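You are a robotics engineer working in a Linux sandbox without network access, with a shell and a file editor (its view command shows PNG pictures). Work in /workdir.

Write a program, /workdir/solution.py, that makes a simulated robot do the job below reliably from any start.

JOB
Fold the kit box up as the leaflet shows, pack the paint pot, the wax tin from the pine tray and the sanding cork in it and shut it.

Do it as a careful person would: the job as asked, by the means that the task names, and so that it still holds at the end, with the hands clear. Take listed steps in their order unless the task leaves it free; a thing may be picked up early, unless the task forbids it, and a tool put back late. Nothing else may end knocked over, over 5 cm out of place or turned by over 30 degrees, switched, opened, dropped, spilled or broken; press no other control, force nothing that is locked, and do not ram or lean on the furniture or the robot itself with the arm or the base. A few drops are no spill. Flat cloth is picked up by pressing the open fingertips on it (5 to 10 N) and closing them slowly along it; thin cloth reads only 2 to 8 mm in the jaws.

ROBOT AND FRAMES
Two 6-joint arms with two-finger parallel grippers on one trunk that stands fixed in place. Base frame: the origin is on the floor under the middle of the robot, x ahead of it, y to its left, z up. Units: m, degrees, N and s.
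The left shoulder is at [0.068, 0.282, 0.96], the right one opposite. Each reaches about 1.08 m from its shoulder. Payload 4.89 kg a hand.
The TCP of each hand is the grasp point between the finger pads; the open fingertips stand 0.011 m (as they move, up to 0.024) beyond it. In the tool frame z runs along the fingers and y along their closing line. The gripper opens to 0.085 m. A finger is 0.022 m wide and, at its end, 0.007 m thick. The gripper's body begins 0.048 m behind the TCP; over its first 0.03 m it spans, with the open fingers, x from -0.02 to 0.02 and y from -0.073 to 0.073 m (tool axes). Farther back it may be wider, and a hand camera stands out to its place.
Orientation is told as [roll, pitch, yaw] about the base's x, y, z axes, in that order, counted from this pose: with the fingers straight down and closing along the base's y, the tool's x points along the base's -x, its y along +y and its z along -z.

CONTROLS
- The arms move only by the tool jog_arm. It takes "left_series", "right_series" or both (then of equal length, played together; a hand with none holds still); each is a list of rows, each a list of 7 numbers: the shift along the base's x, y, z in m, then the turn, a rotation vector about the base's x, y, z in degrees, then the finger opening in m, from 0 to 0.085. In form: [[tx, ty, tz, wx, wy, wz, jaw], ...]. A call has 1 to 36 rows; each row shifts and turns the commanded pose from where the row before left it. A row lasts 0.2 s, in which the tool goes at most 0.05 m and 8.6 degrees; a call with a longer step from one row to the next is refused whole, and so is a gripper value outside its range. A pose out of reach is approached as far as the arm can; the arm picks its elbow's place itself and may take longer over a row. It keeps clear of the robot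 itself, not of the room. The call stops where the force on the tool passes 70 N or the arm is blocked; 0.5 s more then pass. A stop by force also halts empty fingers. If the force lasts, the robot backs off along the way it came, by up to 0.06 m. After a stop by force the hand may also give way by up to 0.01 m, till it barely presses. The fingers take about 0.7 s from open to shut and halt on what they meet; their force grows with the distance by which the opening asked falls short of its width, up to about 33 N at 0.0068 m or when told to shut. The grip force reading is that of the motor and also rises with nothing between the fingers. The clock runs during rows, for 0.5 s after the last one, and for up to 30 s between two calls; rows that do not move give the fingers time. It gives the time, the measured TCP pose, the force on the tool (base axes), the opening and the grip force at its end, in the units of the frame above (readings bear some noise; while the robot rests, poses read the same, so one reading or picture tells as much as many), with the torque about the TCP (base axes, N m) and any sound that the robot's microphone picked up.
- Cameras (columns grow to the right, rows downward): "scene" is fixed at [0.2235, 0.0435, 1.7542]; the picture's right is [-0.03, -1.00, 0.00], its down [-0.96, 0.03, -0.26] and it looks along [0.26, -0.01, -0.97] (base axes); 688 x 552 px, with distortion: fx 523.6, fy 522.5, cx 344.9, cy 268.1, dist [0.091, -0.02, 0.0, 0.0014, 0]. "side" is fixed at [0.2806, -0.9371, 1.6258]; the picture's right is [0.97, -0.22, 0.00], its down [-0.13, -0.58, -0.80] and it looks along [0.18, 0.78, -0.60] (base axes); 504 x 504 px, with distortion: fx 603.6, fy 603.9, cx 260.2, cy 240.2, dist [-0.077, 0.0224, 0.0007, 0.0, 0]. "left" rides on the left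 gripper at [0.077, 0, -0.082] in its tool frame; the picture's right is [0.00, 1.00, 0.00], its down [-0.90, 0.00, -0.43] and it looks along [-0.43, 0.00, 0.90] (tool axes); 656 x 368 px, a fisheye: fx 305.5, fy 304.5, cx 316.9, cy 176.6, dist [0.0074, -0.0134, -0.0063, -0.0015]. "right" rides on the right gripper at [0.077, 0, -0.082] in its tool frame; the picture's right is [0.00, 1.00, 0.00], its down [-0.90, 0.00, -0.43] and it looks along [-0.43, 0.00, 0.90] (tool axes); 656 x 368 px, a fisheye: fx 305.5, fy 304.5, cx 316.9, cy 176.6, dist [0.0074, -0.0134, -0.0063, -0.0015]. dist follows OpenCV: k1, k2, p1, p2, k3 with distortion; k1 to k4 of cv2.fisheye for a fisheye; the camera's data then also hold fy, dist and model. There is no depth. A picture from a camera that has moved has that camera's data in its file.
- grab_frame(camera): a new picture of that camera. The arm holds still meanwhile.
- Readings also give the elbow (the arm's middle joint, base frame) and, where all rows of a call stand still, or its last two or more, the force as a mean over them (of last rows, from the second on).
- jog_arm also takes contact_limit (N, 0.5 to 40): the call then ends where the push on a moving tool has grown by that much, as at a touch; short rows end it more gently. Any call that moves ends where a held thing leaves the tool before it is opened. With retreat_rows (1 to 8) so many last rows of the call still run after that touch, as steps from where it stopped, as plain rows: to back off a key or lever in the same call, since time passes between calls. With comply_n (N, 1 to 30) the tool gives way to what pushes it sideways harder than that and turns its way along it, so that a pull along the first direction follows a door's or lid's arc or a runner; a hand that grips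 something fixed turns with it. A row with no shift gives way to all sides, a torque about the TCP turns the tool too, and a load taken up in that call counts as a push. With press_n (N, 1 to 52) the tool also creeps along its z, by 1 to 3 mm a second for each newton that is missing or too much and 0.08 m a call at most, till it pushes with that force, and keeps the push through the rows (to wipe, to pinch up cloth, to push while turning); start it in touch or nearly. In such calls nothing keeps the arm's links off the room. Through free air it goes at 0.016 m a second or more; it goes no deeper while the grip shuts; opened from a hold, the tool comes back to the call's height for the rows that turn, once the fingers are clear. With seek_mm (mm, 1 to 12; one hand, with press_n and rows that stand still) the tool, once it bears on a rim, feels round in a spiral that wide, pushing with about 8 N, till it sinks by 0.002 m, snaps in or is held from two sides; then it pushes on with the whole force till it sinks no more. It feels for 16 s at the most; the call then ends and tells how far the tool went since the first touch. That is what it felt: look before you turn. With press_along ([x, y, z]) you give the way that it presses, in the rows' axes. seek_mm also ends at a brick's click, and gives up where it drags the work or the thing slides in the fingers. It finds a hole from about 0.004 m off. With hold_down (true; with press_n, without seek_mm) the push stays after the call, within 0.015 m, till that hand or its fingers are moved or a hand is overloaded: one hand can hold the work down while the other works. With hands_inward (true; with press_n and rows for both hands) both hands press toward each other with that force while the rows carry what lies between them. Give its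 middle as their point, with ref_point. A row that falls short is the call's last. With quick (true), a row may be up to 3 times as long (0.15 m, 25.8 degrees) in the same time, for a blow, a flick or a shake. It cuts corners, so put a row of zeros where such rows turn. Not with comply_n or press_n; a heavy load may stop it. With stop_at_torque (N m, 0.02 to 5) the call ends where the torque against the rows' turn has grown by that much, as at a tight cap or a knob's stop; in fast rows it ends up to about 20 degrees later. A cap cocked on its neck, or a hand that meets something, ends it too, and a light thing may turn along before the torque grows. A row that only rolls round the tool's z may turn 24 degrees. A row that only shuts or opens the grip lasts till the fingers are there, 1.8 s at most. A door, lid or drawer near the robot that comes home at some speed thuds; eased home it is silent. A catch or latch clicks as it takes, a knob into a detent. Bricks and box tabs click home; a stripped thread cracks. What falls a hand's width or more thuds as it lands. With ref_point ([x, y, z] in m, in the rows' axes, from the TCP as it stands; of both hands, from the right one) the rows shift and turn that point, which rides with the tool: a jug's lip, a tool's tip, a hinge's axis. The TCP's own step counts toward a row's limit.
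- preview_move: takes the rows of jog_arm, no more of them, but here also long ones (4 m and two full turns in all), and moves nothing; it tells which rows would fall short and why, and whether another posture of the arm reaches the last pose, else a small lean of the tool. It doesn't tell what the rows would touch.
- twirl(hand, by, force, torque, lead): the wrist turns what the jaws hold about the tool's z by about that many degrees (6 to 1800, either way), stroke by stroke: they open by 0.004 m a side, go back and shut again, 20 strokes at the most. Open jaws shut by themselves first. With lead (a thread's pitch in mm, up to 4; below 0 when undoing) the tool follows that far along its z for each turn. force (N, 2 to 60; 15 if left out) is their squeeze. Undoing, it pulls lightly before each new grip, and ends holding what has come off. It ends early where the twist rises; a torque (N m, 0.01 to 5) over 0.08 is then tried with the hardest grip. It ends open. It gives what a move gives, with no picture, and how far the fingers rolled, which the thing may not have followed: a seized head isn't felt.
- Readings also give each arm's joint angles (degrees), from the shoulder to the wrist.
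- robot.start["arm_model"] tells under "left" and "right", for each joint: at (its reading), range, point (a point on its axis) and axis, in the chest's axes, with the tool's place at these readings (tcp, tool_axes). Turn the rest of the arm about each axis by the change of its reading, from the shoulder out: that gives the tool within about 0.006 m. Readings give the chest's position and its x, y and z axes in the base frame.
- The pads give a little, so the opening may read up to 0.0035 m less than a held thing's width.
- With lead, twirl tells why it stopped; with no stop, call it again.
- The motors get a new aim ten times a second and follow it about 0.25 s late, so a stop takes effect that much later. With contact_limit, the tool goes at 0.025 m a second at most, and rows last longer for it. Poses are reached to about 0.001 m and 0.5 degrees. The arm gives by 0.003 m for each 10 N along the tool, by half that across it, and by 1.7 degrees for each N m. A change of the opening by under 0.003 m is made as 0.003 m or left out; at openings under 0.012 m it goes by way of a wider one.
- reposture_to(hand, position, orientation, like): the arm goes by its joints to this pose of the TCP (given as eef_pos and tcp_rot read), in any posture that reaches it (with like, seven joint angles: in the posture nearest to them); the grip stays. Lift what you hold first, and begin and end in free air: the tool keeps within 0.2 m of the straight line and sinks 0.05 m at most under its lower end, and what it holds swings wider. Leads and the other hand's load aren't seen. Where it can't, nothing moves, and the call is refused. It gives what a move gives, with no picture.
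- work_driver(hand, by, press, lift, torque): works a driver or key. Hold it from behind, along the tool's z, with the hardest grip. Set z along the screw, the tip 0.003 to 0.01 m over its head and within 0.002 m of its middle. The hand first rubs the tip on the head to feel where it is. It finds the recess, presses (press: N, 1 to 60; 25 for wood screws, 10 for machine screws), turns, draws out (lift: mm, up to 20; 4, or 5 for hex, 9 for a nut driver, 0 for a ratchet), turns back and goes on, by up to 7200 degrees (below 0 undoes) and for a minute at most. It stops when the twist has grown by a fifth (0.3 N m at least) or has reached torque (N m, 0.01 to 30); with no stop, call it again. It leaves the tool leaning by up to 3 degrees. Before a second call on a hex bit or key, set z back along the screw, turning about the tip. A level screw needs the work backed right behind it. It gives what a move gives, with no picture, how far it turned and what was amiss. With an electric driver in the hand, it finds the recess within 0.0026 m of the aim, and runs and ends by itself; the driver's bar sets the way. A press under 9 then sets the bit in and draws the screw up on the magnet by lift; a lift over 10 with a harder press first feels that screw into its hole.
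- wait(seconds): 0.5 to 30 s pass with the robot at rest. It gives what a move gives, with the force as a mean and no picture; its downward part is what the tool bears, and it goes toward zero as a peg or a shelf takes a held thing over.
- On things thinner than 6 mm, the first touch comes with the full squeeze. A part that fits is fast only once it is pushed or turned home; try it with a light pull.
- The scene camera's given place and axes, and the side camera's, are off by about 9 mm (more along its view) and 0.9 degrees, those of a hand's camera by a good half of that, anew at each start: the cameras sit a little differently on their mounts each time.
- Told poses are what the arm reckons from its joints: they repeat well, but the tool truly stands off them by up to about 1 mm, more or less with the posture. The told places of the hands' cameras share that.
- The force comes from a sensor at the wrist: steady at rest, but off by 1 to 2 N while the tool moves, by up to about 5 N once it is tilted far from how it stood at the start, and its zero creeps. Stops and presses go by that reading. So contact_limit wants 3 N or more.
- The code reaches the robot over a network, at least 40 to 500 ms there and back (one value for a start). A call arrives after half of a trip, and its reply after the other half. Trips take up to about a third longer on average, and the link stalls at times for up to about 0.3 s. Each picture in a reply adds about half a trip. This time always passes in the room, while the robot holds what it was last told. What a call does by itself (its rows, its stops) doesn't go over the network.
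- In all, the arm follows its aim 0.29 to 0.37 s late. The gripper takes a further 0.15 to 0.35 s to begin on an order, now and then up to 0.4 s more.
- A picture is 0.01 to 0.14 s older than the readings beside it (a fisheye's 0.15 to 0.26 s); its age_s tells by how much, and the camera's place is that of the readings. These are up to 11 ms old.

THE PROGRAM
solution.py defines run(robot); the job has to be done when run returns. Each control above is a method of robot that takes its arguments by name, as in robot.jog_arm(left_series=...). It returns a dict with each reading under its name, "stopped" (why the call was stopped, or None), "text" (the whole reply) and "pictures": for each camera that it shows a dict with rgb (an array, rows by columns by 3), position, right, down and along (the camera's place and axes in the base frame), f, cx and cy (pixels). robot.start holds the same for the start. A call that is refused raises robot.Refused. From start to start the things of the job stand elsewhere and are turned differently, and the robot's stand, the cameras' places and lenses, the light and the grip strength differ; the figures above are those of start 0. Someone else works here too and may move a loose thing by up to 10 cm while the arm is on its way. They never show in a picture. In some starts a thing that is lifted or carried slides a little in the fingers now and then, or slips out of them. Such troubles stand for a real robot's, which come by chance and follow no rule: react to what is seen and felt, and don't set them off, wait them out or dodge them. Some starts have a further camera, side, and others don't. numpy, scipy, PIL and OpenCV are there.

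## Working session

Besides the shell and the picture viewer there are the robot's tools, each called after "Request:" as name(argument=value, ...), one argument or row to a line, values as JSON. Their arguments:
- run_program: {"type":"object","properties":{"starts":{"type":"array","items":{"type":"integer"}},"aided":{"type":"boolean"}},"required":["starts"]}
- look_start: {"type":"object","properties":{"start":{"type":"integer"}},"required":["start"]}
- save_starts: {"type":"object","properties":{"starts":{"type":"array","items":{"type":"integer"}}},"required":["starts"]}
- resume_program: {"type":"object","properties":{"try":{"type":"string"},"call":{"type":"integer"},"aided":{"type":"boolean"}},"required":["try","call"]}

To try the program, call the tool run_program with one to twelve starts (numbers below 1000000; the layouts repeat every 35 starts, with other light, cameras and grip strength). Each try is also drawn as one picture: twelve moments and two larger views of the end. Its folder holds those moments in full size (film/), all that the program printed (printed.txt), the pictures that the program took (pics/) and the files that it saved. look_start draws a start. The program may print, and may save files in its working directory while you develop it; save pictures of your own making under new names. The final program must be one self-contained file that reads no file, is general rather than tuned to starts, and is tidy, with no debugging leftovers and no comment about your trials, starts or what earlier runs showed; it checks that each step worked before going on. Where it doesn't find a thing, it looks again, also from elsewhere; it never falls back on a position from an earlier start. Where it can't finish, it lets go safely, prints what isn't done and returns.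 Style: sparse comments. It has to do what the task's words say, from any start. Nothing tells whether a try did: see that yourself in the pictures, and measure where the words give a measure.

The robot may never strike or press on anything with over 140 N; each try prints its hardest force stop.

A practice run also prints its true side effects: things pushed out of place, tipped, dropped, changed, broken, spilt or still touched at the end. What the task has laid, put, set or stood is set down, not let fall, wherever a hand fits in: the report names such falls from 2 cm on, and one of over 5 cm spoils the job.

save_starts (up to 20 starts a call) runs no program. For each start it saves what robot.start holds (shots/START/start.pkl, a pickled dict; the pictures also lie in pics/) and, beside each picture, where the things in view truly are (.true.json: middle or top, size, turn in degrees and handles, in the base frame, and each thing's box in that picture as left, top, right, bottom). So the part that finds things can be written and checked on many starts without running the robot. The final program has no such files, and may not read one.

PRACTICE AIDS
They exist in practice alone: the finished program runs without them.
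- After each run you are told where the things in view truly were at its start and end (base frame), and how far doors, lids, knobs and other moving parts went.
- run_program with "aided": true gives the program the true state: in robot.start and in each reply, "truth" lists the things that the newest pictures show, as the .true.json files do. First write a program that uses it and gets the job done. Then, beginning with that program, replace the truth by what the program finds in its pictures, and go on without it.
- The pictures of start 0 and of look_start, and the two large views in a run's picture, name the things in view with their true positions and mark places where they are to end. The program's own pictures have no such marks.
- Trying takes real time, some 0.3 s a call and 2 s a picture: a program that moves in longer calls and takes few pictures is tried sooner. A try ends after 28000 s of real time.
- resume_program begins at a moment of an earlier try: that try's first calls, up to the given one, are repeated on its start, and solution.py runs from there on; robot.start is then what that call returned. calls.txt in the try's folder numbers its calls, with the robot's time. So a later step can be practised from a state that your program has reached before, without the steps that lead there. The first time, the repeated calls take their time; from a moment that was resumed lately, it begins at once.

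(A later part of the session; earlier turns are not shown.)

```bash
cd /workdir && cat p2.py && cat p4.py
```

```text
# ---------------------------------------------------------------- the arms

HANDS = ('left', 'right')
HAND_AT = {1: 'left', -1: 'right'}
TIP_X, TIP_Y = 11, 7
PRY_V, ROLL_V = -30, -42


def tool(toward=0, lean=0, yaw=0):
    """Fingers down, turned by yaw, then with the hand leaning toward that heading."""
    return turn(V(-sin(toward), cos(toward), 0) * lean) @ turn(Z * yaw) @ DOWN


def finger_reach(jaw):
    """How far the fingertips stand beyond the TCP."""
    return np.sqrt(57.15**2 - (jaw / 2 - 5.5)**2) - 32.9


def between(a, b):
    return Rotation.from_matrix(b @ a.T).as_rotvec(degrees=True)


class Arms:
    """Moves the hands along waypoints (fingertips' middle, orientation, opening) given in a frame."""

    def __init__(self, robot):
        self.robot, self.reading = robot, dict(robot.start)
        self.frame = Box((0, 0, TABLE), 0)
        self.jaw = {hand: min(85, self.opening(hand)) for hand in HANDS}
        self.aim = {hand: self.pose(hand) for hand in HANDS}
        self.clicks, self.carrying = 0, False

    def call(self, control, **arguments):
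        try:
            reply = getattr(self.robot, control)(**arguments)
        except self.robot.Refused as refusal:
            raise Trouble(f'{control} was refused: {refusal}')
        self.reading.update(reply)
        self.clicks += sum(line.count('click') for line in reply['text'].split('\n') if line.startswith('heard'))
        return reply

    def wait(self, seconds):
        self.call('wait', seconds=seconds)

    def opening(self, hand):
        return 1000 * self.reading[hand + '_opening']

    def pose(self, hand):
        R = Rotation.from_euler('xyz', self.reading[hand + '_tcp_rot'], degrees=True).as_matrix() @ DOWN
        return 1000 * V(*self.reading[hand + '_eef_pos']), R

    def force(self, hand):
        return V(*self.reading[hand + '_contact_force']) @ self.frame.axes

    def tip(self, hand, aimed=False):
        tcp, R = self.aim[hand] if aimed else self.pose(hand)
        return self.frame.local(tcp + R[:, 2] * finger_reach(self.jaw[hand]))

    def here(self, hand, shift=(0, 0, 0), jaw=None):
        return self.tip(hand) + shift, self.frame.axes.T @ self.aim[hand][1], self.jaw[hand] if jaw is None else jaw

    def resync(self, hand):
        tcp, R = self.pose(hand)
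        give = (V(*self.reading[hand + '_contact_force']) @ R) * (0.15, 0.15, 0.3)
        self.aim[hand] = tcp - R @ give, R

    def subdivide(self, goals, step):
        now = {hand: (self.aim[hand][0] + self.aim[hand][1][:, 2] * finger_reach(self.jaw[hand]), self.aim[hand][1], self.jaw[hand])
               for hand in goals[0]}
        fine = []
        for goal in goals:
            moves = {hand: (goal[hand][0] - tip, between(R, goal[hand][1]), goal[hand][2] - jaw) for hand, (tip, R, jaw) in now.items()}
            count = max(int(np.ceil(max(np.linalg.norm(shift) / step, np.linalg.norm(spin) / 8, 1) - 1e-6))
                        for shift, spin, _ in moves.values())
            for share in np.arange(1, count + 1) / count:
                fine.append({hand: (now[hand][0] + shift * share, turn(spin * share) @ now[hand][1], now[hand][2] + widen * share)
                             for hand, (shift, spin, widen) in moves.items()})
            now = goal
        return fine

    def rows(self, hand, goals):
        rows = []
        for goal in goals:
            tip, R, jaw = goal[hand]
            tcp = tip - R[:, 2] * finger_reach(jaw)
            row = np.r_[(tcp - self.aim[hand][0]) / 1000, between(self.aim[hand][1], R), np.clip(jaw / 1000, 0, 0.085)]
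            rows.append(row.tolist())
            self.aim[hand], self.jaw[hand] = (tcp, R), jaw
        return rows

    def go(self, ways, step=34, **options):
        """Plays the waypoints of one or both hands. True if a contact_limit ended the move."""
        axes, origin = self.frame.axes, self.frame.origin
        todo = []
        for i in range(max(map(len, ways.values()))):
            points = {hand: way[min(i, len(way) - 1)] for hand, way in ways.items()}
            todo.append({hand: (origin + axes @ tip, axes @ R, jaw) for hand, (tip, R, jaw) in points.items()})
        for hand in ways:
            if np.linalg.norm(self.force(hand)) < 2.5 and np.linalg.norm(self.pose(hand)[0] - self.aim[hand][0]) > 1.5:
                self.aim[hand] = self.pose(hand)
        behind = False
        while todo:
            fine = self.subdivide(todo, step)
            stop = self.call('jog_arm', **{hand + '_series': self.rows(hand, fine[:36]) for hand in ways}, **options)['stopped']
            row = re.search(r'row (\d+)', stop or '')
            done = min(int(row.group(1)) if row else 36, len(fine))
            lag = max(np.linalg.norm(self.pose(hand)[0] - self.aim[hand][0]) - np.linalg.norm(self.force(hand)) / 2 for hand in ways)
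            todo = fine[done:]
            if stop or 'press_n' in options or lag > 6:
                for hand in ways:
                    self.resync(hand)
                    self.jaw[hand] = fine[done - 1][hand][2]
            if stop and 'contact_limit' in options and 'changed by' in stop:
                return True
            if stop and ('left the tool' not in stop or self.carrying):
                raise Trouble(stop)
            if lag > 6 and 'press_n' not in options:
                if behind and not stop:
                    raise Trouble(f'the hand fell short by {lag:.0f} mm')
                todo, behind = fine[done - 1:], not stop
        return False

    def move(self, hand, way, step=34, **options):
        return self.go({hand: way}, step, **options)

    def grip(self, hand, waypoint):
        """Shuts the fingers at this waypoint; their opening once they have come to rest."""
        self.move(hand, [waypoint] * 6, 5)
        return self.opening(hand)

    def press(self, hand, way, newtons):
        self.move(hand, way, press_n=newtons, press_along=[0, 0, -1], hold_down=True)

    def rise(self, hand, height, jaw=None):
        self.move(hand, [self.here(hand, Z * max(0, height - self.tip(hand)[2]), jaw)])

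    def hand_outline(self, hand):
        """Corners of the two fingers, in the base frame."""
        tcp, R = self.pose(hand)
        jaw = self.opening(hand)
        corners = [(x, y, finger_reach(jaw) + z) for x in (-14, 14) for y, z in ((-2, 2), (10, 2), (-2, -50), (17, -50))]
        return [tcp + ((V(*corners) + Y * jaw / 2) * (1, side, 1)) @ R.T for side in (1, -1)]

    def measure_front(self):
        """Whether the front wall stands rolled in; else its bend, and the roll beyond it, are measured."""
        self.arms.rise('right', 88)
        self.arms.move('right', [(V(-125, -50, 130), tool(yaw=70), 85)])
        view = self.view('right')
        rolled = fit([view], self.box.but(dict.fromkeys(WALLS, UPRIGHT)), (10, 4, 2))
        if self.box.bends['front wall'] > 20 and agreement([view], rolled, ['wall top'])[0] > 0.45:
            self.box = rolled
            return True
        self.box = measure(view, self.box, {'front wall': span(0, 96, 2), 'inner wall': span(0, 182, 2)})
        return False

    def lift_front(self, roll):
        """Pushes the inner wall's edge back with an upright finger, which takes the front wall along."""
        arms, R = self.arms, tool()
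        stages = [(0, angle) for angle in span(min(roll - 10, 40), 50, 8)] + [(angle, 50 + min(angle, 15)) for angle in span(0, 88, 6)[1:]]
        tips = [on_inner_wall(wall, roll, 52.7) - 14 * Z if wall + roll < 90 else on_inner_wall(wall, roll, 38) for wall, roll in stages]
        tips = [tip + V(-TIP_X, PRY_V, 0) for tip in tips]
        first = tips[0] - 4 * X
        arms.move('right', [(tip, R, 0) for tip in [first * (1, 1, 0) + 90 * Z, first] + tips])
        arms.wait(2)
        arms.move('right', [(V(-110, PRY_V, 115), R, 0), (V(-150, PRY_V, 130), R, 0)])

    def roll_front(self, wall, roll):
        """Rolls the inner wall over into the box, and pinches it against the front wall."""
        arms = self.arms
        if roll < 85:
            tip, R, jaw = rolling(min(wall - 5, 40), np.clip(roll - 10, 15, 20), 40, 18, 85, 9)
            arms.move('right', [(tip + (-15, 0, 60), R, jaw), (tip, R, jaw)])
            stages = ((55, 25, 18), (70, 30, 18), (82, 35, 18), (88, 40, 18), (89, 50, 14), (89, 60, 10), (89, 75, 10))
            arms.move('right', [rolling(wall, roll, 40, lean, 85, 7) for wall, roll, lean in stages], 10)
        else:
            R = tool(180, 25, 90)
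            way = [(V(u, ROLL_V, z) + 42.5 * ray(25), R, 85) for u, z in ((-128, 100), (-128, 36), (-71, 42))]
            arms.move('right', way, 12)
        way = [rolling(89, 90, 42, 10, 65)]
        way += [rolling(89, roll, np.interp(roll, (130, 140), (42, 36)), np.interp(roll, (100, 150), (10, 0))) for roll in span(100, 168, 10)]
        arms.move('right', way + [(V(-66.8, ROLL_V, 22), tool(yaw=90), 0)], 5)
        self.expect({'front wall': 50, 'wall top': 27, 'inner wall': 69})

    def seat_tabs(self):
        """Presses the wall's top down while the pinch eases, so that the tabs go into their slots."""
        arms, R, pinch = self.arms, tool(90, 20, -90), V(-66.8, ROLL_V, 22)
        for depth in (48, 45, 45):
            if not 4 < arms.grip('right', (pinch, tool(yaw=90), 0)) < 10:
                raise Trouble('the front wall is not in the fingers')
            if arms.tip('left')[0] > -55:
                arms.rise('left', 90)
                arms.move('left', [(V(20, 50, 100), tool(90, 20, -120), 0), (V(-66.8, 40, 85), R, 0)])
            arms.move('left', [(V(-66.8, 40, 65), R, 0)])
            arms.move('left', [(V(-66.8, 40, depth), R, 0)], 2)
            arms.move('right', [(pinch - 8 * Z, tool(yaw=90), 0)] * 2, 2)
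            arms.move('right', [(pinch - 8 * Z, tool(yaw=90), 15)] * 3)
            arms.move('left', [(V(-66.8, 40, 75), R, 0)])
            if arms.clicks >= 2:
                break
        arms.move('right', [(pinch - 8 * Z, tool(yaw=90), 26)] * 2)
        self.stand_by('left')
        self.expect({('side', 1): 86, ('side', -1): 86})

    def lock_front(self):
        if self.box.bends['front wall'] < 80:
            self.place_for_walls(room=())
        self.stand_by('left')
        for _ in range(9):
            if self.measure_front() and self.arms.clicks:
                return
            wall, roll = self.box.bends['front wall'], self.box.bends['wall top'] + self.box.bends['inner wall']
            self.arms.clicks = 0
            self.hold('left', 35, 10, tool(90, 15, -155))
            if wall > 25:
                self.roll_front(wall, roll)
                self.seat_tabs()
            elif roll > 20:
                self.lift_front(roll)
                self.expect({'front wall': 41})
            else:
                self.pry('right', V(-125, PRY_V, 0), -X, 55, tool(), 78)
                self.expect({'inner wall': 34})
        raise Trouble('the tabs did not lock')

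    def crease_lid(self):
        """Sets the creases of the flap and the wings while the table still backs the lid."""
        arms = self.arms
        self.place((max(380, self.table.front + 90), 175), 0, [(330, -10), (205, -168), (205, 168)], self.tow)
        if self.box.bends['flap'] < 42:
            self.stand_by('right')
            self.hold('left', 150, 32, tool(90, 20, -90))
            self.crease('right', 'flap', V(254.7, -10, 0), X, 45.3, tool(), 42, 98, 0.5)
        for s in (-1, 1):
            if self.box.bends['wing', s] < 84:
                worker, holder = HAND_AT[s], HAND_AT[-s]
                for hand in HANDS:
                    arms.rise(hand, 110)
                arms.move(worker, [(V(205, s * 150, 115), tool(yaw=-90 * s), 0)])
                self.hold(holder, 195, -s * 35, tool(-90 * s, 15, 90 * s))
                self.crease(worker, ('wing', s), V(205, s * 80, 0), s * Y, 46, tool(yaw=-90 * s), 84, 148, 6)

    def raise_back(self):
        """Swings the back wall and the lid up by the folded wing."""
        arms = self.arms
        for hand in HANDS:
            arms.rise(hand, 130)
        for top in (88, 89, 89, None):
            arms.move('right', [(V(130, -150, 200), tool(yaw=60), 85)])
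            self.look('right', {'back wall': span(0, 80, 2)})
            wall, lid = self.box.bends['back wall'], self.box.bends['lid']
            if wall > 26:
                return self.stand_by('left')
            if not top:
                raise Trouble('the back wall does not stay up')
            self.hold('left', -25, 30, tool(90, 15, -90), 25)
            arms.move('right', [on_wing(wall, lid, 30, 52)])
            arms.move('right', [on_wing(wall, lid, 30)], 20)
            if 0.7 < arms.grip('right', on_wing(wall, lid, 0)) < 5:
                arms.move('right', [on_wing(angle, lid - angle / 20, 0) for angle in span(wall, top, 4)])
                arms.wait(5)
                wall, lid = 54, lid - 2.7
                arms.move('right', [on_wing(angle, lid + 2.7 - angle / 20, 0) for angle in span(top, wall, 4)])
            arms.move('right', [on_wing(wall, lid, 30)] * 3 + [on_wing(wall, lid, 30, 55)])
            arms.move('right', [arms.here('right', (0, -80, 20))])
            self.expect({'back wall': 35})

    # ------------------------------------------------------------ packing

    def floor_at(self, place):
        """The height of what a thing at this place stands on."""
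        return 4 if outside(self.table.tray, place) < 15 else CARD if self.in_box(place) else 0

    def in_box(self, place):
        return outside(PANELS['floor'].outline, self.box.local(V(*place, 0))[:2]) < -10

    def spot_item(self, item, view, near, around):
        _, place, _ = item.find(view, near, self.box.origin[2] + self.floor_at(near), around)
        return item.find(view, place, self.box.origin[2] + self.floor_at(place), 10)

    def search_item(self, item):
        """Looks for a thing where it was last seen, then over the tray, the box and the table."""
        tray = self.table.tray
        along = heading(max(tray[1] - tray[0], tray[2] - tray[1], key=np.linalg.norm))
        stations = [(self.places.get(item, tray.mean(0)), wrap(along + 90, 180)), (tray.mean(0), wrap(along, 180)), (self.box.origin[:2], 0)]
        stations += [(V(self.table.front + x, y), 0) for y in (30, -170) for x in (110, 310)]
        self.arms.rise('right', 130)
        for near, yaw in stations:
            self.arms.move('right', [self.in_base(*(near + flat_turn(yaw) @ V(-10, 0)), 170, yaw)])
            view = self.view('right')
            found = {other: self.spot_item(other, view, near, 170) for other in ITEMS}
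            self.places.update({other: place for other, (score, place, _) in found.items() if score > 0.5})
            if found[item][0] > 0.5:
                return found[item][1:]
        raise Trouble(f'the {item.name} was not found')

    def grasp_yaw(self, item, place, yaw):
        """The hand's turn that leaves the fingers most room."""
        if not item.rim:
            return wrap(yaw, 180)
        others = np.array([at for other, at in self.places.items() if other is not item] + [place + 500])

        def room(yaw):
            fingers = place + np.outer((1, -1), flat_turn(yaw)[:, 1]) * (item.width / 2 + 14)
            gap = np.linalg.norm(fingers[:, None] - others, axis=2).min()
            walls = -outside(PANELS['floor'].outline, self.box.local(np.c_[fingers, (0, 0)])[:, :2]).max()
            return min(gap, 62, walls + 40 if self.in_box(place) else 62) - 0.02 * abs(yaw)

        return max(np.arange(-90, 91, 5), key=room)

    def pick(self, item, place, yaw):
        """Takes the thing, after a last look from close above. True if it is in the fingers."""
        arms, wide = self.arms, item.width + (12 if self.in_box(place) else 20)
        for _ in range(4):
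            arms.move('right', [self.in_base(*place, 80, self.grasp_yaw(item, place, yaw), 85)])
            score, seen, yaw = self.spot_item(item, self.view('right'), place, 60)
            if score < 0.5:
                return False
            place, moved = seen, np.linalg.norm(seen - place)
            self.places[item] = place
            if moved < 10:
                break
        floor = self.floor_at(place)
        tip, R, _ = self.in_base(*place, floor + 9.5, self.grasp_yaw(item, place, yaw))
        arms.move('right', [(tip + (60 if self.in_box(place) else 24) * Z, R, wide)])
        if not arms.move('right', [(tip, R, wide)], 5, contact_limit=6):
            if -5 < arms.grip('right', (tip, R, item.width - 8)) - item.width < 3:
                return True
        arms.move('right', [arms.here('right', jaw=wide)] * 3)
        return False

    def set_down(self, item):
        arms = self.arms
        arms.carrying = False
        arms.move('right', [arms.here('right', -Z * (arms.tip('right')[2] - 4))], 4, contact_limit=4)
        arms.move('right', [arms.here('right', 0.6 * Z, item.width + 7)] * 3)
        arms.move('right', [arms.here('right', 85 * Z)], 25)

    def carry(self, item):
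        """Carries the thing low, over the side wall and down to its spot; on trouble it is put back."""
        arms, jaw = self.arms, item.width - 8
        start, R, _ = arms.here('right')
        low = [(start + 38 * Z, R, jaw), (V(0, -140, 50), tool(), jaw)] if start[1] < -140 else [(start + 70 * Z, R, jaw)]
        over = (item.spot + 82 * Z, tool(), jaw)
        arms.carrying = True
        try:
            arms.move('right', low + [(low[-1][0] * (1, 1, 0) + 82 * Z, tool(), jaw), over], 25)
            self.look('right')
            arms.move('right', [over, (item.spot + 36 * Z, tool(), jaw)], 15)
        except Trouble:
            arms.carrying = False
            arms.wait(1)
            if arms.opening('right') < item.width - 6:
                print(f'The {item.name} left the fingers; looking for it.')
                self.places[item] = arms.pose('right')[0][:2]
                return
            arms.rise('right', 82)
            arms.move('right', [(start * (1, 1, 0) + 82 * Z, R, jaw), (start + 25 * Z, R, jaw)], 25)
            self.set_down(item)
            raise
        self.places[item] = arms.pose('right')[0][:2]
        self.set_down(item)

    def is_packed(self, item):
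        """Whether the thing lies flat on the box's floor, clear of where the wings and the flap come down."""
        for u, yaw in ((10, 0), (-15, 40)):
            self.arms.move('right', [(V(u, 0, 140), tool(yaw=yaw), 85)])
            score, place, _ = item.find(self.look('right'), self.box.origin[:2], self.box.origin[2] + CARD, 70)
            if score > 0.45:
                self.places[item] = place
                return np.linalg.norm(self.box.local(V(*place, 0))[:2] - item.spot[:2]) < 9
        return False

    def pack(self):
        self.stand_by('left')
        for item in ITEMS:
            for _ in range(6):
                if item in self.places and self.in_box(self.places[item]) and self.is_packed(item):
                    break
                if self.pick(item, *self.search_item(item)):
                    self.carry(item)
            else:
                raise Trouble(f'the {item.name} is not packed')

    # ------------------------------------------------------------ shutting

    def lid_slope(self):
        arms = self.arms
        arms.rise('left', 170)
        arms.move('left', [(V(-90, 0, 200), tool(), 85)])
        self.look('left', {'lid': span(16, 184, 1), 'flap': span(36, 100, 2)})
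        return self.box.bends['back wall'] + self.box.bends['lid']

    def shut(self):
        """Pushes the lid over from behind while the other hand first steadies the box, then guides the flap in."""
        arms = self.arms
        if self.box.bends['back wall'] < 70:
            self.place((max(430, self.table.front + 110), 175), -90, [(135, -85), (135, 85)], self.tow)
        for attempt in range(4):
            slope = self.lid_slope()
            if slope > 176:
                return self.park()
            first = np.clip(slope - 6, 25, 150)
            tip, R, _ = behind_lid(first)
            arms.rise('right', 200)
            if slope < 137:
                steady = tool(180, 30)
                arms.move('left', [(V(-90, 0, 120), steady, 70), (V(-67, 0, 64), steady, 70)])
                arms.press('left', [(V(-67, 0, 64), steady, 70)] * 5, 18)
                arms.move('right', [(V(tip[0] + 50, 0, 200), R, 0), (tip + (50, 0, 50), R, 0), (tip + 25 * X, R, 0)])
                arms.move('right', [behind_lid(angle) for angle in span(first, 137, 5)], 20)
                arms.move('left', [(V(-78, 0, 68), steady, 70), (V(-125, 0, 100), steady, 70)])
            else:
                arms.move('right', [(tip + (40, 0, 110), R, 0), (tip + (10, 0, 20), R, 0)])
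            arms.move('left', [(V(-135, 0, 140), tool(), 0)])
            arms.move('right', [behind_lid(angle) for angle in span(max(first, 137), 150, 3)], 8)
            tip, R, _ = on_flap(150, 40, 5)
            arms.move('left', [(tip + (-3, 0, 18), R, 0)])
            arms.move('left', [on_flap(150, bend, 5) for bend in span(40, 112, 6)], 6)
            slopes = span(150, 168, 2)
            arms.go({'left': [on_flap(angle, np.interp(angle, (158, 168), (112, 104)), 5 + (angle - 150) / 2) for angle in slopes],
                     'right': [behind_lid(angle) for angle in slopes]}, 3)
            arms.move('left', [arms.here('left', (-35, 0, 10))], 8)
            arms.move('right', [behind_lid(angle) for angle in span(168, 182, 2)], 3)
            arms.wait(10)
            arms.move('right', [arms.here('right', (4, 0, 12))], 4)
            arms.move('right', [arms.here('right', (120, 0, 110))])
            self.expect({'back wall': UPRIGHT, 'lid': 91, 'flap': 88})
        raise Trouble('the lid does not stay shut')

    # ------------------------------------------------------------ after trouble

    def let_go(self):
        """Opens a pinch, draws both hands straight back, the one that holds down last, and parks them."""
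        arms = self.arms
        for hand in sorted(HANDS, key=lambda hand: arms.force(hand)[2]):
            arms.resync(hand)
            jaw = arms.opening(hand)
            if jaw > 0.7:
                arms.move(hand, [arms.here(hand, jaw=60 if jaw < 25 else min(jaw + 14, 85))] * 6)
            tip, R, jaw = arms.here(hand)
            with suppress(Trouble):
                arms.move(hand, [(tip - 50 * R[:, 2], R, jaw)], 10)
        self.park()

    def recover(self):
        self.let_go()
        known = self.box
        try:
            self.locate()
        except Trouble:
            self.box = known


def run(robot):
    job = Job(robot)
    steps = [('finding the box', job.survey), ('laying it out', job.lay_out), ('raising the sides', job.raise_sides),
             ('turning the ears in', job.turn_ears_in), ('locking the front wall', job.lock_front),
             ('folding the flap and wings', job.crease_lid), ('raising the back wall', job.raise_back),
             ('packing', job.pack), ('shutting the lid', job.shut)]
    for i, (what, step) in enumerate(steps):
        for attempt in range(4):
            try:
                if attempt:
                    job.recover()
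                step()
                break
            except Trouble as trouble:
                print(f'Trouble with {what}: {trouble}')
        else:
            try:
                job.let_go()
            except Trouble as trouble:
                print(f'Trouble with letting go: {trouble}')
            print('Not done: ' + ', '.join(name for name, _ in steps[i:]) + '.')
            return
    print('The box is folded, packed and shut.')
```

```bash
cd /workdir && cat p3.py && cat dev.py full.sh
```

```text
# ---------------------------------------------------------------- shapes that the fingers follow

def ray(angle):
    return V(cos(angle), 0, sin(angle))


def on_inner_wall(wall, roll, r):
    """A point on the inner wall's outer face, with the front wall raised and the rest rolled over."""
    mirror = V(-1, 1, 1)
    return (V(69.5, 0, 0.8) + 53 * ray(wall) + 4.8 * ray(wall + roll / 2) + r * ray(wall + roll) + 0.8 * ray(wall + roll - 90)) * mirror


def on_lid(wall, slope, r, out=0.8):
    """A point r from the lid's crease and 'out' from its middle plane; slope counts from the table."""
    return V(69.5, 0, 0.8) + 53.1 * ray(wall) + r * ray(slope) + out * ray(slope - 90)


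def sweep(hinge, out, length, first, last):
    """Where an upright fingertip goes to fold a panel from one angle to another."""
    tips = []
    for angle in span(first, last, 7):
        along = out * cos(angle) + Z * sin(angle)
        if angle <= 90:
            tips.append(hinge + length * along - 12 * Z + 1.2 * out)
        else:
            tips.append(hinge + 0.8 * Z + (length - 13) * along + 0.8 * (out * sin(angle) - Z * cos(angle)))
    return [tip + TIP_X * out for tip in tips]


def behind_lid(slope):
    """The closed hand against the outside of the lid, on the lid's way from open to shut."""
    slopes = (25, 50, 90, 105, 120, 137, 150, 182)
    wall = np.interp(slope, slopes, (25, 44, 80, 89, 89.5, 89.5, 89.5, 89.5))
    r = np.interp(slope, slopes, (108, 110, 112, 112, 102, 82, 58, 56))
    lean = np.interp(slope, slopes, (30, 28, 25, 25, 25, 27, 40, 30))
    heights = np.arange(0, 110, 0.5)
    widths = np.interp(heights, [0, 5.9, 6, 38, 55, 70], [7, 7, 12.5, 14, 33, 38])
    skin = np.vstack([s * widths[:, None] * ray(180 - lean) + heights[:, None] * ray(90 - lean) for s in (1, -1)])
    skin = skin[skin @ ray(slope) + r <= 132]
    return on_lid(wall, slope, r) - ray(slope - 90) * (skin @ ray(slope - 90)).min(), tool(0, lean, 90), 0


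def on_flap(slope, bend, lean):
    """The closed hand, with a corner of its tip on the outside of the lid's flap."""
    crease, R = on_lid(89.5, slope, 132.1, 0), tool(180, lean)
    r = min(37, (crease[2] - 61) / max(-sin(slope + bend), 0.1))
    return crease + r * ray(slope + bend) + 0.8 * ray(slope + bend - 90) + TIP_X * R[:, 0], R, 0


def rolling(wall, roll, r, lean, jaw=None, gap=0):
    """The open hand with one finger on the inner wall; without 'jaw', the other backs the front wall."""
    point = on_inner_wall(wall, roll, r)
    jaw = max(0, (point[0] + 71) / cos(lean)) if jaw is None else jaw
    return point - ray(lean) * (jaw / 2 + gap) + ROLL_V * Y, tool(180, lean, 90), jaw


def on_wing(wall, lid, jaw, back=0):
    R = tool(0, 35 - wall - lid)
    return on_lid(wall, wall + lid, 66, -27) - 81.3 * Y - R[:, 2] * back, R, jaw


def footprint(box, *more):
    """What of the box, and of the given points, needs room low over the table."""
    upright = Box((0, 0, 0), 0, box.bends)
    points = upright.rim()[0][upright.kinds()[0]][::3]
    return np.vstack([points[points[:, 2] < 30, :2], PANELS['floor'].outline, *more])


# ---------------------------------------------------------------- the job

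class Job:
    def __init__(self, robot):
        self.arms = Arms(robot)
        self.mounts = {camera: np.zeros(6) for camera in ('scene', 'side', 'left', 'right')}
        self.box = Box((480, 190, TABLE), 0)
        self.table, self.places = None, {}

    @property
    def box(self):
        return self.arms.frame

    @box.setter
    def box(self, box):
        self.arms.frame = box

    def in_base(self, x, y, height, yaw=0, jaw=85):
        return self.box.local(V(x, y, self.box.origin[2] + height)), tool(yaw=yaw - self.box.yaw), jaw

    def park(self):
        places = {'left': (430, 390), 'right': (450, -420)}
        ways = {}
        for hand in HANDS:
            lift = Z * max(0, 230 - self.arms.tip(hand)[2])
            ways[hand] = [self.arms.here(hand, lift), self.in_base(*places[hand], 320)]
        self.arms.go(ways)

    def stand_by(self, hand, yaw=0, jaw=0):
        x, y = self.box.origin[:2]
        self.arms.rise(hand, 130)
        self.arms.move(hand, [self.in_base(x + 30, min(y + 230, 410) if hand == 'left' else y - 280, 170, yaw, jaw)])

    # ------------------------------------------------------------ looking

    def view(self, camera):
        if camera in HANDS:
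            self.arms.wait(0.5)
        view = View(camera, self.arms.call('grab_frame', camera=camera)['pictures'][camera], self.mounts[camera])
        for hand in HANDS:
            for finger in self.arms.hand_outline(hand):
                view.cover(finger)
        return view

    def find_near(self, view, around, twist, slack):
        x, y = self.box.origin[:2]
        steps = span(-around, around, 1.2 * slack)
        return find_box(view, self.box, x + steps, y + steps, self.box.yaw + span(-twist, twist, 0.4 * slack), slack)

    def look(self, hand, scans=()):
        view = self.view(hand)
        self.box = measure(view, self.box, dict(scans))
        return view

    def expect(self, bends):
        self.box = self.box.but(bends)

    def overlook(self, hand):
        """Finds the box from high above, also if it has been moved."""
        middle = self.box.origin + self.box.axes @ V(60, 0, 0)
        self.arms.rise(hand, 210)
        self.arms.move(hand, [self.in_base(max(middle[0] - 30, 370), min(middle[1], 390), 230)])
        view = self.view(hand)
        self.box = self.find_near(view, 130, 24, 6)
        self.box = fit([view], self.box, (3, 2)) if view.mount.any() else fit([view], self.box, (14, 7, 3), cameras=(hand,))
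        if agreement([view], self.box)[0] < 0.5:
            raise Trouble('the box was not found')
        return view

    def locate(self):
        """Finds the box anywhere on the table."""
        self.park()
        for camera in ('scene', 'side', 'left'):
            if camera == 'left':
                self.arms.move('left', [self.in_base(450, 200, 330)])
            elif camera not in self.arms.robot.start['pictures']:
                continue
            view = self.view(camera)
            self.box = find_box(view, self.box, span(280, 700, 12), span(-50, 470, 12), np.arange(0, 360, 5), 10)
            if agreement([view], self.box, slack=1.5)[0] > 0.62:
                break
        self.overlook('left')

    def calibrate(self, hand):
        """Learns how a hand's camera sits on its mount, from views of the flat blank."""
        self.mounts[hand] = np.zeros(6)
        views = [self.overlook(hand)]
        views[0].mount = self.mounts[hand]
        x, y, _ = self.box.origin + self.box.axes @ V(50, 0, 0)
        x, y = max(x, 400), np.clip(y + 50, 100, 290) if hand == 'left' else y - 70
        for dx, dy, yaw, height in ((0, 110, 0, 120), (0, 40, -80, 130), (60, 0, 0, 90), (0, -40, 80, 130), (0, -110, 0, 120)):
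            self.arms.move(hand, [self.in_base(x + dx, y + dy, height, yaw)])
            views.append(self.view(hand))
        self.box = fit(views, self.box, (14, 7, 3, 1.5), cameras=(hand,))
        if min(agreement([view], self.box)[0] for view in views) < 0.6:
            raise Trouble(f"the {hand} camera's views of the blank do not agree")
        self.mounts[hand] = views[0].mount

    def feel_table(self):
        x, y, _ = self.box.origin
        tip, R, _ = self.in_base(x, min(y, 390), 20)
        self.arms.move('left', [(tip + 60 * Z, R, 0), (tip, R, 0)])
        if not self.arms.move('left', [(tip - 40 * Z, R, 0)], 2, contact_limit=5):
            raise Trouble('the table was not felt')
        self.box = self.box.but(shift=Z * (self.arms.tip('left')[2] - CARD))

    def survey(self):
        self.locate()
        self.feel_table()
        self.calibrate('left')
        self.park()
        view = self.view('scene')
        seen = self.find_near(view, 50, 4, 8)
        view.mount = view.mount + np.r_[(self.box.origin - seen.origin) @ view.told[1], 0, 0, 0]
        fit([view], self.box, (10, 5, 3), cameras=('scene',), still=True)
        self.mounts['scene'] = view.mount
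        front, tray = find_front_edge(view, self.box.origin[2]), find_tray(view, self.box.origin[2])
        if front is None or tray is None:
            raise Trouble("the tray or the table's edge was not found")
        self.table = Table(front, find_far_things(view, self.box, front), tray)

    # ------------------------------------------------------------ placing and holding the box

    def place(self, wish, yaw, room, carry, cramp=1):
        """Brings the box to the clear place nearest to the wish; 'room' is what the fingers will need."""
        outline = footprint(self.box, *room)
        for attempt in range(6):
            goal = self.table.spot(outline, wish, yaw, cramp=cramp)
            clear = self.table.crowding(outline, self.box.origin[None, :2], self.box.yaw)[0] < 10
            if np.linalg.norm(self.box.origin[:2] - goal) < (20 if clear else 6) and abs(wrap(self.box.yaw - yaw)) < 5:
                return
            self.park()
            if not attempt:
                tray = find_tray(self.view('scene'), self.box.origin[2])
                self.table.tray = self.table.tray if tray is None else tray
                self.overlook('left')
                continue
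            if not self.draw_out():
                way = self.table.way(footprint(self.box), self.box, goal, yaw)
                carry([Box((*place, self.box.origin[2]), angle, self.box.bends) for place, angle in way])
            self.overlook('left')
        raise Trouble('the box did not go to its place')

    def along(self, stations, tip, R, jaw):
        return [(self.box.local(box.origin + box.axes @ tip), turn(Z * (box.yaw - self.box.yaw)) @ R, jaw) for box in stations]

    def drag(self, stations):
        """Slides the flat card under the open fingertips, by the panel that is least likely to slip."""
        grips = [(V(0, 0, 0), 0, 108), (V(277, 0, 0), 0, 73)]
        for s in (1, -1):
            grips.append((V(188, s * 96, 0), 90, 60))
            if self.box.bends['side', s] < 10:
                grips.append((V(0, s * 110, 0), 90, 72))
        turns = np.radians(np.abs(np.diff([box.yaw for box in [self.box] + stations])))

        def cost(grip):
            tip, _, spread = grip
            path = np.array([box.origin + box.axes @ tip for box in [self.box] + stations])
            travel = np.linalg.norm(np.diff(path, axis=0), axis=1) + 0.01
            strain = np.hypot(travel, turns * spread**2 / 46) / np.hypot(travel, turns * spread)
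            x, y = path[:, 0], path[:, 1]
            room = np.min([x - max(300, self.table.front + 60), np.interp(y, *self.table.far) - 70 - x,
                           420 - y, np.hypot(x - 60, y - 420) - 310])
            return 100 * (np.maximum(strain - 1.05, 0) * turns).sum() + 3 * max(0, -room) + 0.002 * np.linalg.norm(tip)

        arms, (tip, yaw, _) = self.arms, min(grips, key=cost)
        halfway = (self.box.yaw + stations[-1].yaw) / 2
        R = tool(yaw=wrap(halfway + yaw, 180) - halfway)
        arms.rise('left', 110)
        arms.move('left', [(tip + 110 * Z, R, 85), (tip + 7 * Z, R, 85)])
        if not arms.move('left', [(tip - 5 * Z, R, 85)], 2, contact_limit=4):
            raise Trouble('the card was not felt')
        tip = tip + Z * (arms.tip('left')[2] - 7.5)
        arms.move('left', [(tip, R, 85)] * 2 + self.along(stations, tip, R, 85), 12)
        self.box = stations[-1]
        arms.rise('left', 110)

    def draw_out(self):
        """Where the tray stands on the blank, holds the tray by its far rim and draws the blank out."""
        tray, outline = self.table.tray, footprint(self.box)
        if outside(tray, self.box.origin[:2] + outline @ flat_turn(self.box.yaw).T).min() > 3 or self.box.bends['front wall'] > 20:
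            return False
        goal = self.table.spot(outline, self.box.origin[:2], self.box.yaw)
        rims = (tray + np.roll(tray, 1, 0)) / 2
        outward = unit(rims - tray.mean(0))
        far = (outward @ (goal - self.box.origin[:2])).argmin()
        tip, R, _ = self.in_base(*(rims[far] + outward[far]), 0, (heading(outward[far]) + 200) % 360 - 20)
        self.hold('right', *tip[:2], R, 15, height=12)
        self.drag([Box((*goal, self.box.origin[2]), self.box.yaw)])
        self.stand_by('right')
        return True

    def tow(self, stations):
        arms, tip, R = self.arms, V(-67.1, 0, 32), tool(yaw=90)
        arms.rise('left', 130)
        arms.move('left', [(tip + 90 * Z, R, 22), (tip, R, 22)])
        if not 3 < arms.grip('left', (tip, R, 0)) < 10:
            raise Trouble('the front wall is not in the fingers')
        arms.move('left', [(tip, R, 0)] + self.along(stations, tip, R, 0), 14)
        self.box = stations[-1]
        arms.move('left', [(tip, R, 22)] * 3 + [(tip + 90 * Z, R, 22)])

    def hold(self, hand, u, v, R, newtons=38, height=CARD):
        """Pins the card with a closed fingertip, without pushing it sideways."""
        arms = self.arms
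        if np.linalg.norm(arms.tip(hand) - (u, v, height)) < 9 and arms.force(hand)[2] > newtons - 12:
            return
        arms.rise(hand, 100)
        arms.move(hand, [(V(u, v, 100), R, 0), (V(u, v, height + 6), R, 0)])
        idle, shift = arms.force(hand), V(0, 0, 0)
        for rows in (5, 3, 3, 3):
            arms.press(hand, [(arms.tip(hand, True) + shift, R, 0)] * rows, newtons)
            push = arms.force(hand) - idle
            shift = push * (1, 1, 0) / 4
            if np.hypot(*push[:2]) < 3 and push[2] > newtons - 8:
                break
        if push[2] < newtons / 2 or arms.tip(hand)[2] > height + 8:
            raise Trouble('the card is not held down')

    # ------------------------------------------------------------ folding

    def pry(self, hand, hinge, out, length, R, top=72):
        """Lifts a flat panel by pressing on its cut edge and carrying the edge up along its arc."""
        arms, start = self.arms, hinge + out * (length + TIP_X + 5)
        arms.rise(hand, 90)
        arms.move(hand, [(start + 90 * Z, R, 0), (start + 5 * Z, R, 0)])
        idle = arms.force(hand)
        if not arms.move(hand, [(start - 6 * Z, R, 0)], 2, contact_limit=4):
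            raise Trouble('no table beside the card')
        start[2] = arms.tip(hand)[2] - 0.7
        aim = start - out * 7
        arms.move(hand, [(start, R, 0), (aim, R, 0)], 3)
        for _ in range(5):
            push = (arms.force(hand) - idle) @ out
            if push > 12:
                break
            aim = aim - out * min(3, (14 - push) / 3.3)
            arms.move(hand, [(aim, R, 0)], 1.5)
        felt = arms.tip(hand)
        radius = length - max((felt - aim) @ out, 3.5)
        hinge = hinge + out * ((felt - hinge) @ out - TIP_X - length)
        arc = [hinge + out * TIP_X + (out * cos(a) + Z * sin(a)) * radius + Z * felt[2] for a in span(0, top, 6)[1:]]
        away = [arc[-1] + 8 * Z + 6 * out, hinge + out * (length + 17) + Z * (length + 6), hinge + out * (length + 17) + Z * 90]
        arms.move(hand, [(tip, R, 0) for tip in arc])
        arms.move(hand, [(tip, R, 0) for tip in away])

    def crease(self, hand, name, hinge, out, length, R, least, top, dwell):
        """Bends a panel past its place until, let go, it rests at 'least' or more."""
        arms, lookout = self.arms, hinge + out * 45 + 95 * Z
        arms.rise(hand, 95)
        for attempt in range(7):
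            arms.move(hand, [(lookout, R, 85)])
            self.look(hand, {name: span(0, 110, 2)})
            bend = self.box.bends[name]
            if bend >= least:
                return
            arms.move(hand, [(lookout, R, 0)] * 3)
            if bend < 22:
                self.pry(hand, hinge, out, length, R)
                self.expect({name: 35})
                continue
            top += min(least + 2 - bend, 6) * (bend > least - 12 and attempt > 1)
            tips = sweep(hinge, out, length, max(bend - 16, 18), top)
            first = tips[0] + 4 * out
            arms.move(hand, [(tip, R, 0) for tip in [first * (1, 1, 0) + 80 * Z, first] + tips])
            arms.wait(dwell)
            back = sweep(hinge, out, length, top, 92) + [hinge + out * 45 + Z * (length - 9), lookout]
            arms.move(hand, [(tip, R, 0) for tip in back])
            self.expect({name: least + 4})
        raise Trouble(f'the {name} does not stay bent')

    def hold_floor_for(self, s):
        worker, holder = HAND_AT[s], HAND_AT[-s]
        for hand in HANDS:
            self.arms.rise(hand, 110)
        self.arms.move(worker, [(V(0, s * 150, 115), tool(yaw=-90 * s), 0)])
        self.hold(holder, 0, -s * 25, tool(-90 * s, 18, 90 * s))

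    def place_for_walls(self, room=((-10, -175), (10, -175))):
        self.place((max(465, self.table.front + 225), 160), 0, [*room, (-205, PRY_V)], self.drag, 3)

    def lay_out(self):
        self.place_for_walls()
        self.park()
        self.calibrate('right')

    def raise_sides(self):
        self.place_for_walls()
        for s in (1, -1):
            if self.box.bends['side', s] < 80:
                self.hold_floor_for(s)
                self.crease(HAND_AT[s], ('side', s), V(0, s * 83.5, 0), s * Y, 53, tool(yaw=-90 * s), 82, 148, 6.5)
                self.expect({('ear', s, e): -6 for e in (1, -1)})

    def fold_ear(self, s, e, top):
        """Turns an ear in with one finger while the other backs the side, then pinches its crease."""
        arms, hand, height = self.arms, HAND_AT[s], 34
        splay = 1 / np.tan(np.radians(min(self.box.bends['side', s] + 2, 86)))
        hinge, backing = V(e * 67.3, s * (83.5 + (height + 8) * splay), height), 87

        def on_ear(angle, across, slack=0):
            normal = V(e * sin(angle), s * cos(angle), 0)
            thickness = TIP_X * abs(normal @ np.cross(across, Z)) + TIP_Y / 2 * abs(normal @ across)
            return hinge + 36 * V(e * cos(angle), -s * sin(angle), 0) + normal * (thickness + 1 + slack)

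        def wrench(angle, slack=0):
            across = e * X
            for _ in range(4):
                thickness = TIP_X * abs(across[0]) + TIP_Y / 2 * abs(across[1])
                outer, inner = on_ear(angle, across, slack), V(e * 26, s * (82.5 + height * splay - slack - thickness), height)
                across = unit(outer - inner)
            return (outer + inner) / 2, tool(yaw=wrap(heading(across * e) - 90 * s)), min(85, np.linalg.norm(outer - inner) - TIP_Y)

        def pushing(angle):
            finger = on_ear(angle, Y)
            jaw = 46 if angle < 95 else backing - s * finger[1] - TIP_Y / 2
            return finger + s * Y * (jaw + TIP_Y) / 2, tool(0, np.interp(angle, (20, 80), (12, 0)) * (e < 0)), jaw

        def lifted(waypoint):
            return waypoint[0] + 60 * Z, *waypoint[1:]

        if self.box.bends['ear', s, e] < 35:
            arms.move(hand, [lifted(wrench(-12, 6))])
            arms.move(hand, [wrench(-12, 6)] + [wrench(angle) for angle in span(0, 100, 8)], 15)
            arms.move(hand, [wrench(angle, 3) for angle in (80, 60, 40)] + [wrench(25, 6), lifted(wrench(25, 6))])
        way = [pushing(angle) for angle in span(20, 115, 12)]
        arms.move(hand, [lifted(way[0])] * 2 + way)
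        gap = 47 * np.tan(np.radians(180 - top)) + 2
        arms.move(hand, [(V(e * 31.3, s * (backing - gap / 2), height), tool(), gap)] * 16, 3)
        arms.move(hand, way[-1:], 4)
        arms.move(hand, way[-2:2:-1] + [lifted(way[3])])

    def turn_ears_in(self):
        self.place_for_walls()
        for s in (-1, 1):
            hand, lookout = HAND_AT[s], (V(0, s * 95, 130), tool(yaw=-60 * s), 85)
            ears = {('ear', s, e): span(-16, 130, 3) for e in (-1, 1)}
            if min(self.box.bends[name] for name in ears) > 80:
                continue
            self.hold_floor_for(s)
            for top in (154, 160, 165, None):
                self.arms.move(hand, [lookout])
                self.look(hand, ears)
                short = [e for e in (-1, 1) if self.box.bends['ear', s, e] <= 80]
                if short and not top:
                    raise Trouble('an ear does not stay in')
                if not short:
                    break
                for e in short:
                    self.fold_ear(s, e, top)
                    self.expect({('ear', s, e): 89})


# ================= dev only
import pickle,time,traceback
np.set_printoptions(suppress=True,precision=1,linewidth=200)
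NAMES={'kit box '+k:v for k,v in {'front wall':'front wall','wall top':'wall top','inner wall':'inner wall','back wall':'back wall','lid':'lid','lid flap':'flap'}.items()}
for s_,w in((1,'left'),(-1,'right')):
    NAMES[f'kit box {w} side']=('side',s_); NAMES[f'kit box {w} lid wing']=('wing',s_)
    NAMES[f'kit box {w} back ear']=('ear',s_,1); NAMES[f'kit box {w} front ear']=('ear',s_,-1)
SCANS={}
_look=Job.look
def look(self,hand,scans=()):
    SCANS.update(dict(scans))
    try: return _look(self,hand,scans)
    finally: SCANS.clear()
Job.look=look
def short(n): return n.replace(' wall','').replace('wall ','') if isinstance(n,str) else n[0][0]+'RL'[n[1]>0]+('fb'[n[2]>0] if len(n)>2 else '')
TRUE={}; LOG=dict(n=0,job=None,views=0)
_call=Arms.call
def call(self,control,**k):
    r=_call(self,control,**k); LOG['n']+=1
    tr=r.get('truth')
    if tr:
        for t in (tr['things'] if isinstance(tr,dict) else tr): TRUE[t['name']]=dict(t,at=LOG['n'])
    extra=[l for l in r['text'].split('\n') if l.startswith('heard')]
    st=r.get('stopped') or ''
    if extra or (st and 'changed by' not in st and 'left the tool' not in st): say(control,st[:110],extra)
    return r
Arms.call=call
def say(*a):
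    with open('log.txt','a') as f: print(f"[{LOG['n']} {LOG['job'].arms.reading['time_s']:.0f}s]",*a,file=f)
def true_box():
    t=TRUE.get('kit box') or TRUE.get('kit box inside')
    if not t: return None
    return Box((*(1000*np.array(t.get('centre') or t['top'])[:2]),740),t['yaw']+90,{NAMES[k]:v['now'] for k,v in TRUE.items() if k in NAMES})
def report(job,what):
    b,t=job.box,true_box(); s=f'{what} {b.origin[0]:.0f},{b.origin[1]:.0f},{wrap(b.yaw):.0f}'
    if t: s+=f' err {(b.origin-t.origin)[0]:.1f},{(b.origin-t.origin)[1]:.1f},{wrap(b.yaw-t.yaw):.1f}'
    for n in PANELS:
        e=b.bends[n]; tv=t.bends[n] if t else e
        if (abs(e-LOG.get(n,0))>4 or abs(e-tv)>5) and not (b.locked and n in WALLS): s+=f' {short(n)}={e:.0f}'+(f'({tv:.0f})' if t else ''); LOG[n]=e
    say(s)
_view=Job.view
def view(self,camera):
    v=_view(self,camera); t=true_box(); LOG['views']+=1
    pickle.dump(dict(camera=camera,pic=v.lens,mount=v.mount,clear=v.clear>0.5,box=(self.box.origin,self.box.yaw,self.box.bends),true=t and (t.origin,t.yaw,t.bends),things=dict(TRUE),scans=dict(SCANS),by=traceback.extract_stack()[-2].name),open(f"v{LOG['n']:03d}.pkl",'wb'))
    return v
Job.view=view
def traced(name,after):
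    if not hasattr(Job,name): return
    f=getattr(Job,name)
    def g(self,*a,**k):
        LOG['job']=self
        try: r=f(self,*a,**k)
        except Trouble as e:
            if not getattr(e,'told',0): say('TROUBLE in',name,e,'tips',self.arms.tip('left'),self.arms.tip('right'),'open',round(self.arms.opening('left'),1),round(self.arms.opening('right'),1),[l[:200] for l in self.arms.reading['text'].split('\n') if 'out of reach' in l]); e.told=1
            raise
        after(self,name,a); return r
    setattr(Job,name,g)
def state(j,name,a):
    say('==',name); t=j.table
    pickle.dump(dict(n=LOG['n'],box=(j.box.origin.tolist(),j.box.yaw,j.box.bends),mounts={k:v.tolist() for k,v in j.mounts.items()},table=(float(t.front),[x.tolist() for x in t.far],t.tray.tolist())),open(f'state_{name}.pkl','wb'))
for n in('look','overlook'): traced(n,lambda j,n,a:report(j,n[:4]+a[0][0]))
traced('calibrate',lambda j,n,a:(report(j,'calib'),say(a[0],j.mounts[a[0]].round(1),'z',j.box.origin[2].round(1))))
for n in('survey','lay_out','raise_sides','turn_ears_in','lock_front','crease_lid','raise_back','pack','shut'): traced(n,state)
traced('spot_item',lambda j,n,a:None)
def packed(j,n,a):
    it=a[0]; t=TRUE.get(it.name); say(n,it.name,j.places.get(it),'true',t and (1000*np.array(t['centre']),t.get('tilt')),'open',round(j.arms.opening('right'),1))
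for n in('pick','is_packed'): traced(n,packed)
for n in('pry','hold','drag','tow','fold_ear','lift_front','roll_front','seat_tabs','carry'): traced(n,lambda j,n,a:None)
_init=Job.__init__
def init(self,robot): _init(self,robot); LOG['job']=self
Job.__init__=init
for n in('recover','let_go','locate'): traced(n,lambda j,n,a:say('--',n))
def resumed(robot,S):
    j=Job(robot); LOG['n']=S['n']; j.arms.clicks=2*(S['box'][2]['front wall']==UPRIGHT); j.box=Box(*S['box']); j.mounts={k:np.array(v) for k,v in S['mounts'].items()}
    f,far,tr=S['table']; j.table=Table(f,[np.array(x) for x in far],np.array(tr))
    for h in HANDS: j.arms.resync(h)
    return j
#!/bin/sh
cat p1.py p2.py p3.py p4.py dev.py > solution.py; python3 -c "import ast;ast.parse(open('solution.py').read())"
```

```bash
cd /workdir && ./full.sh
```

```text
(no output)
```

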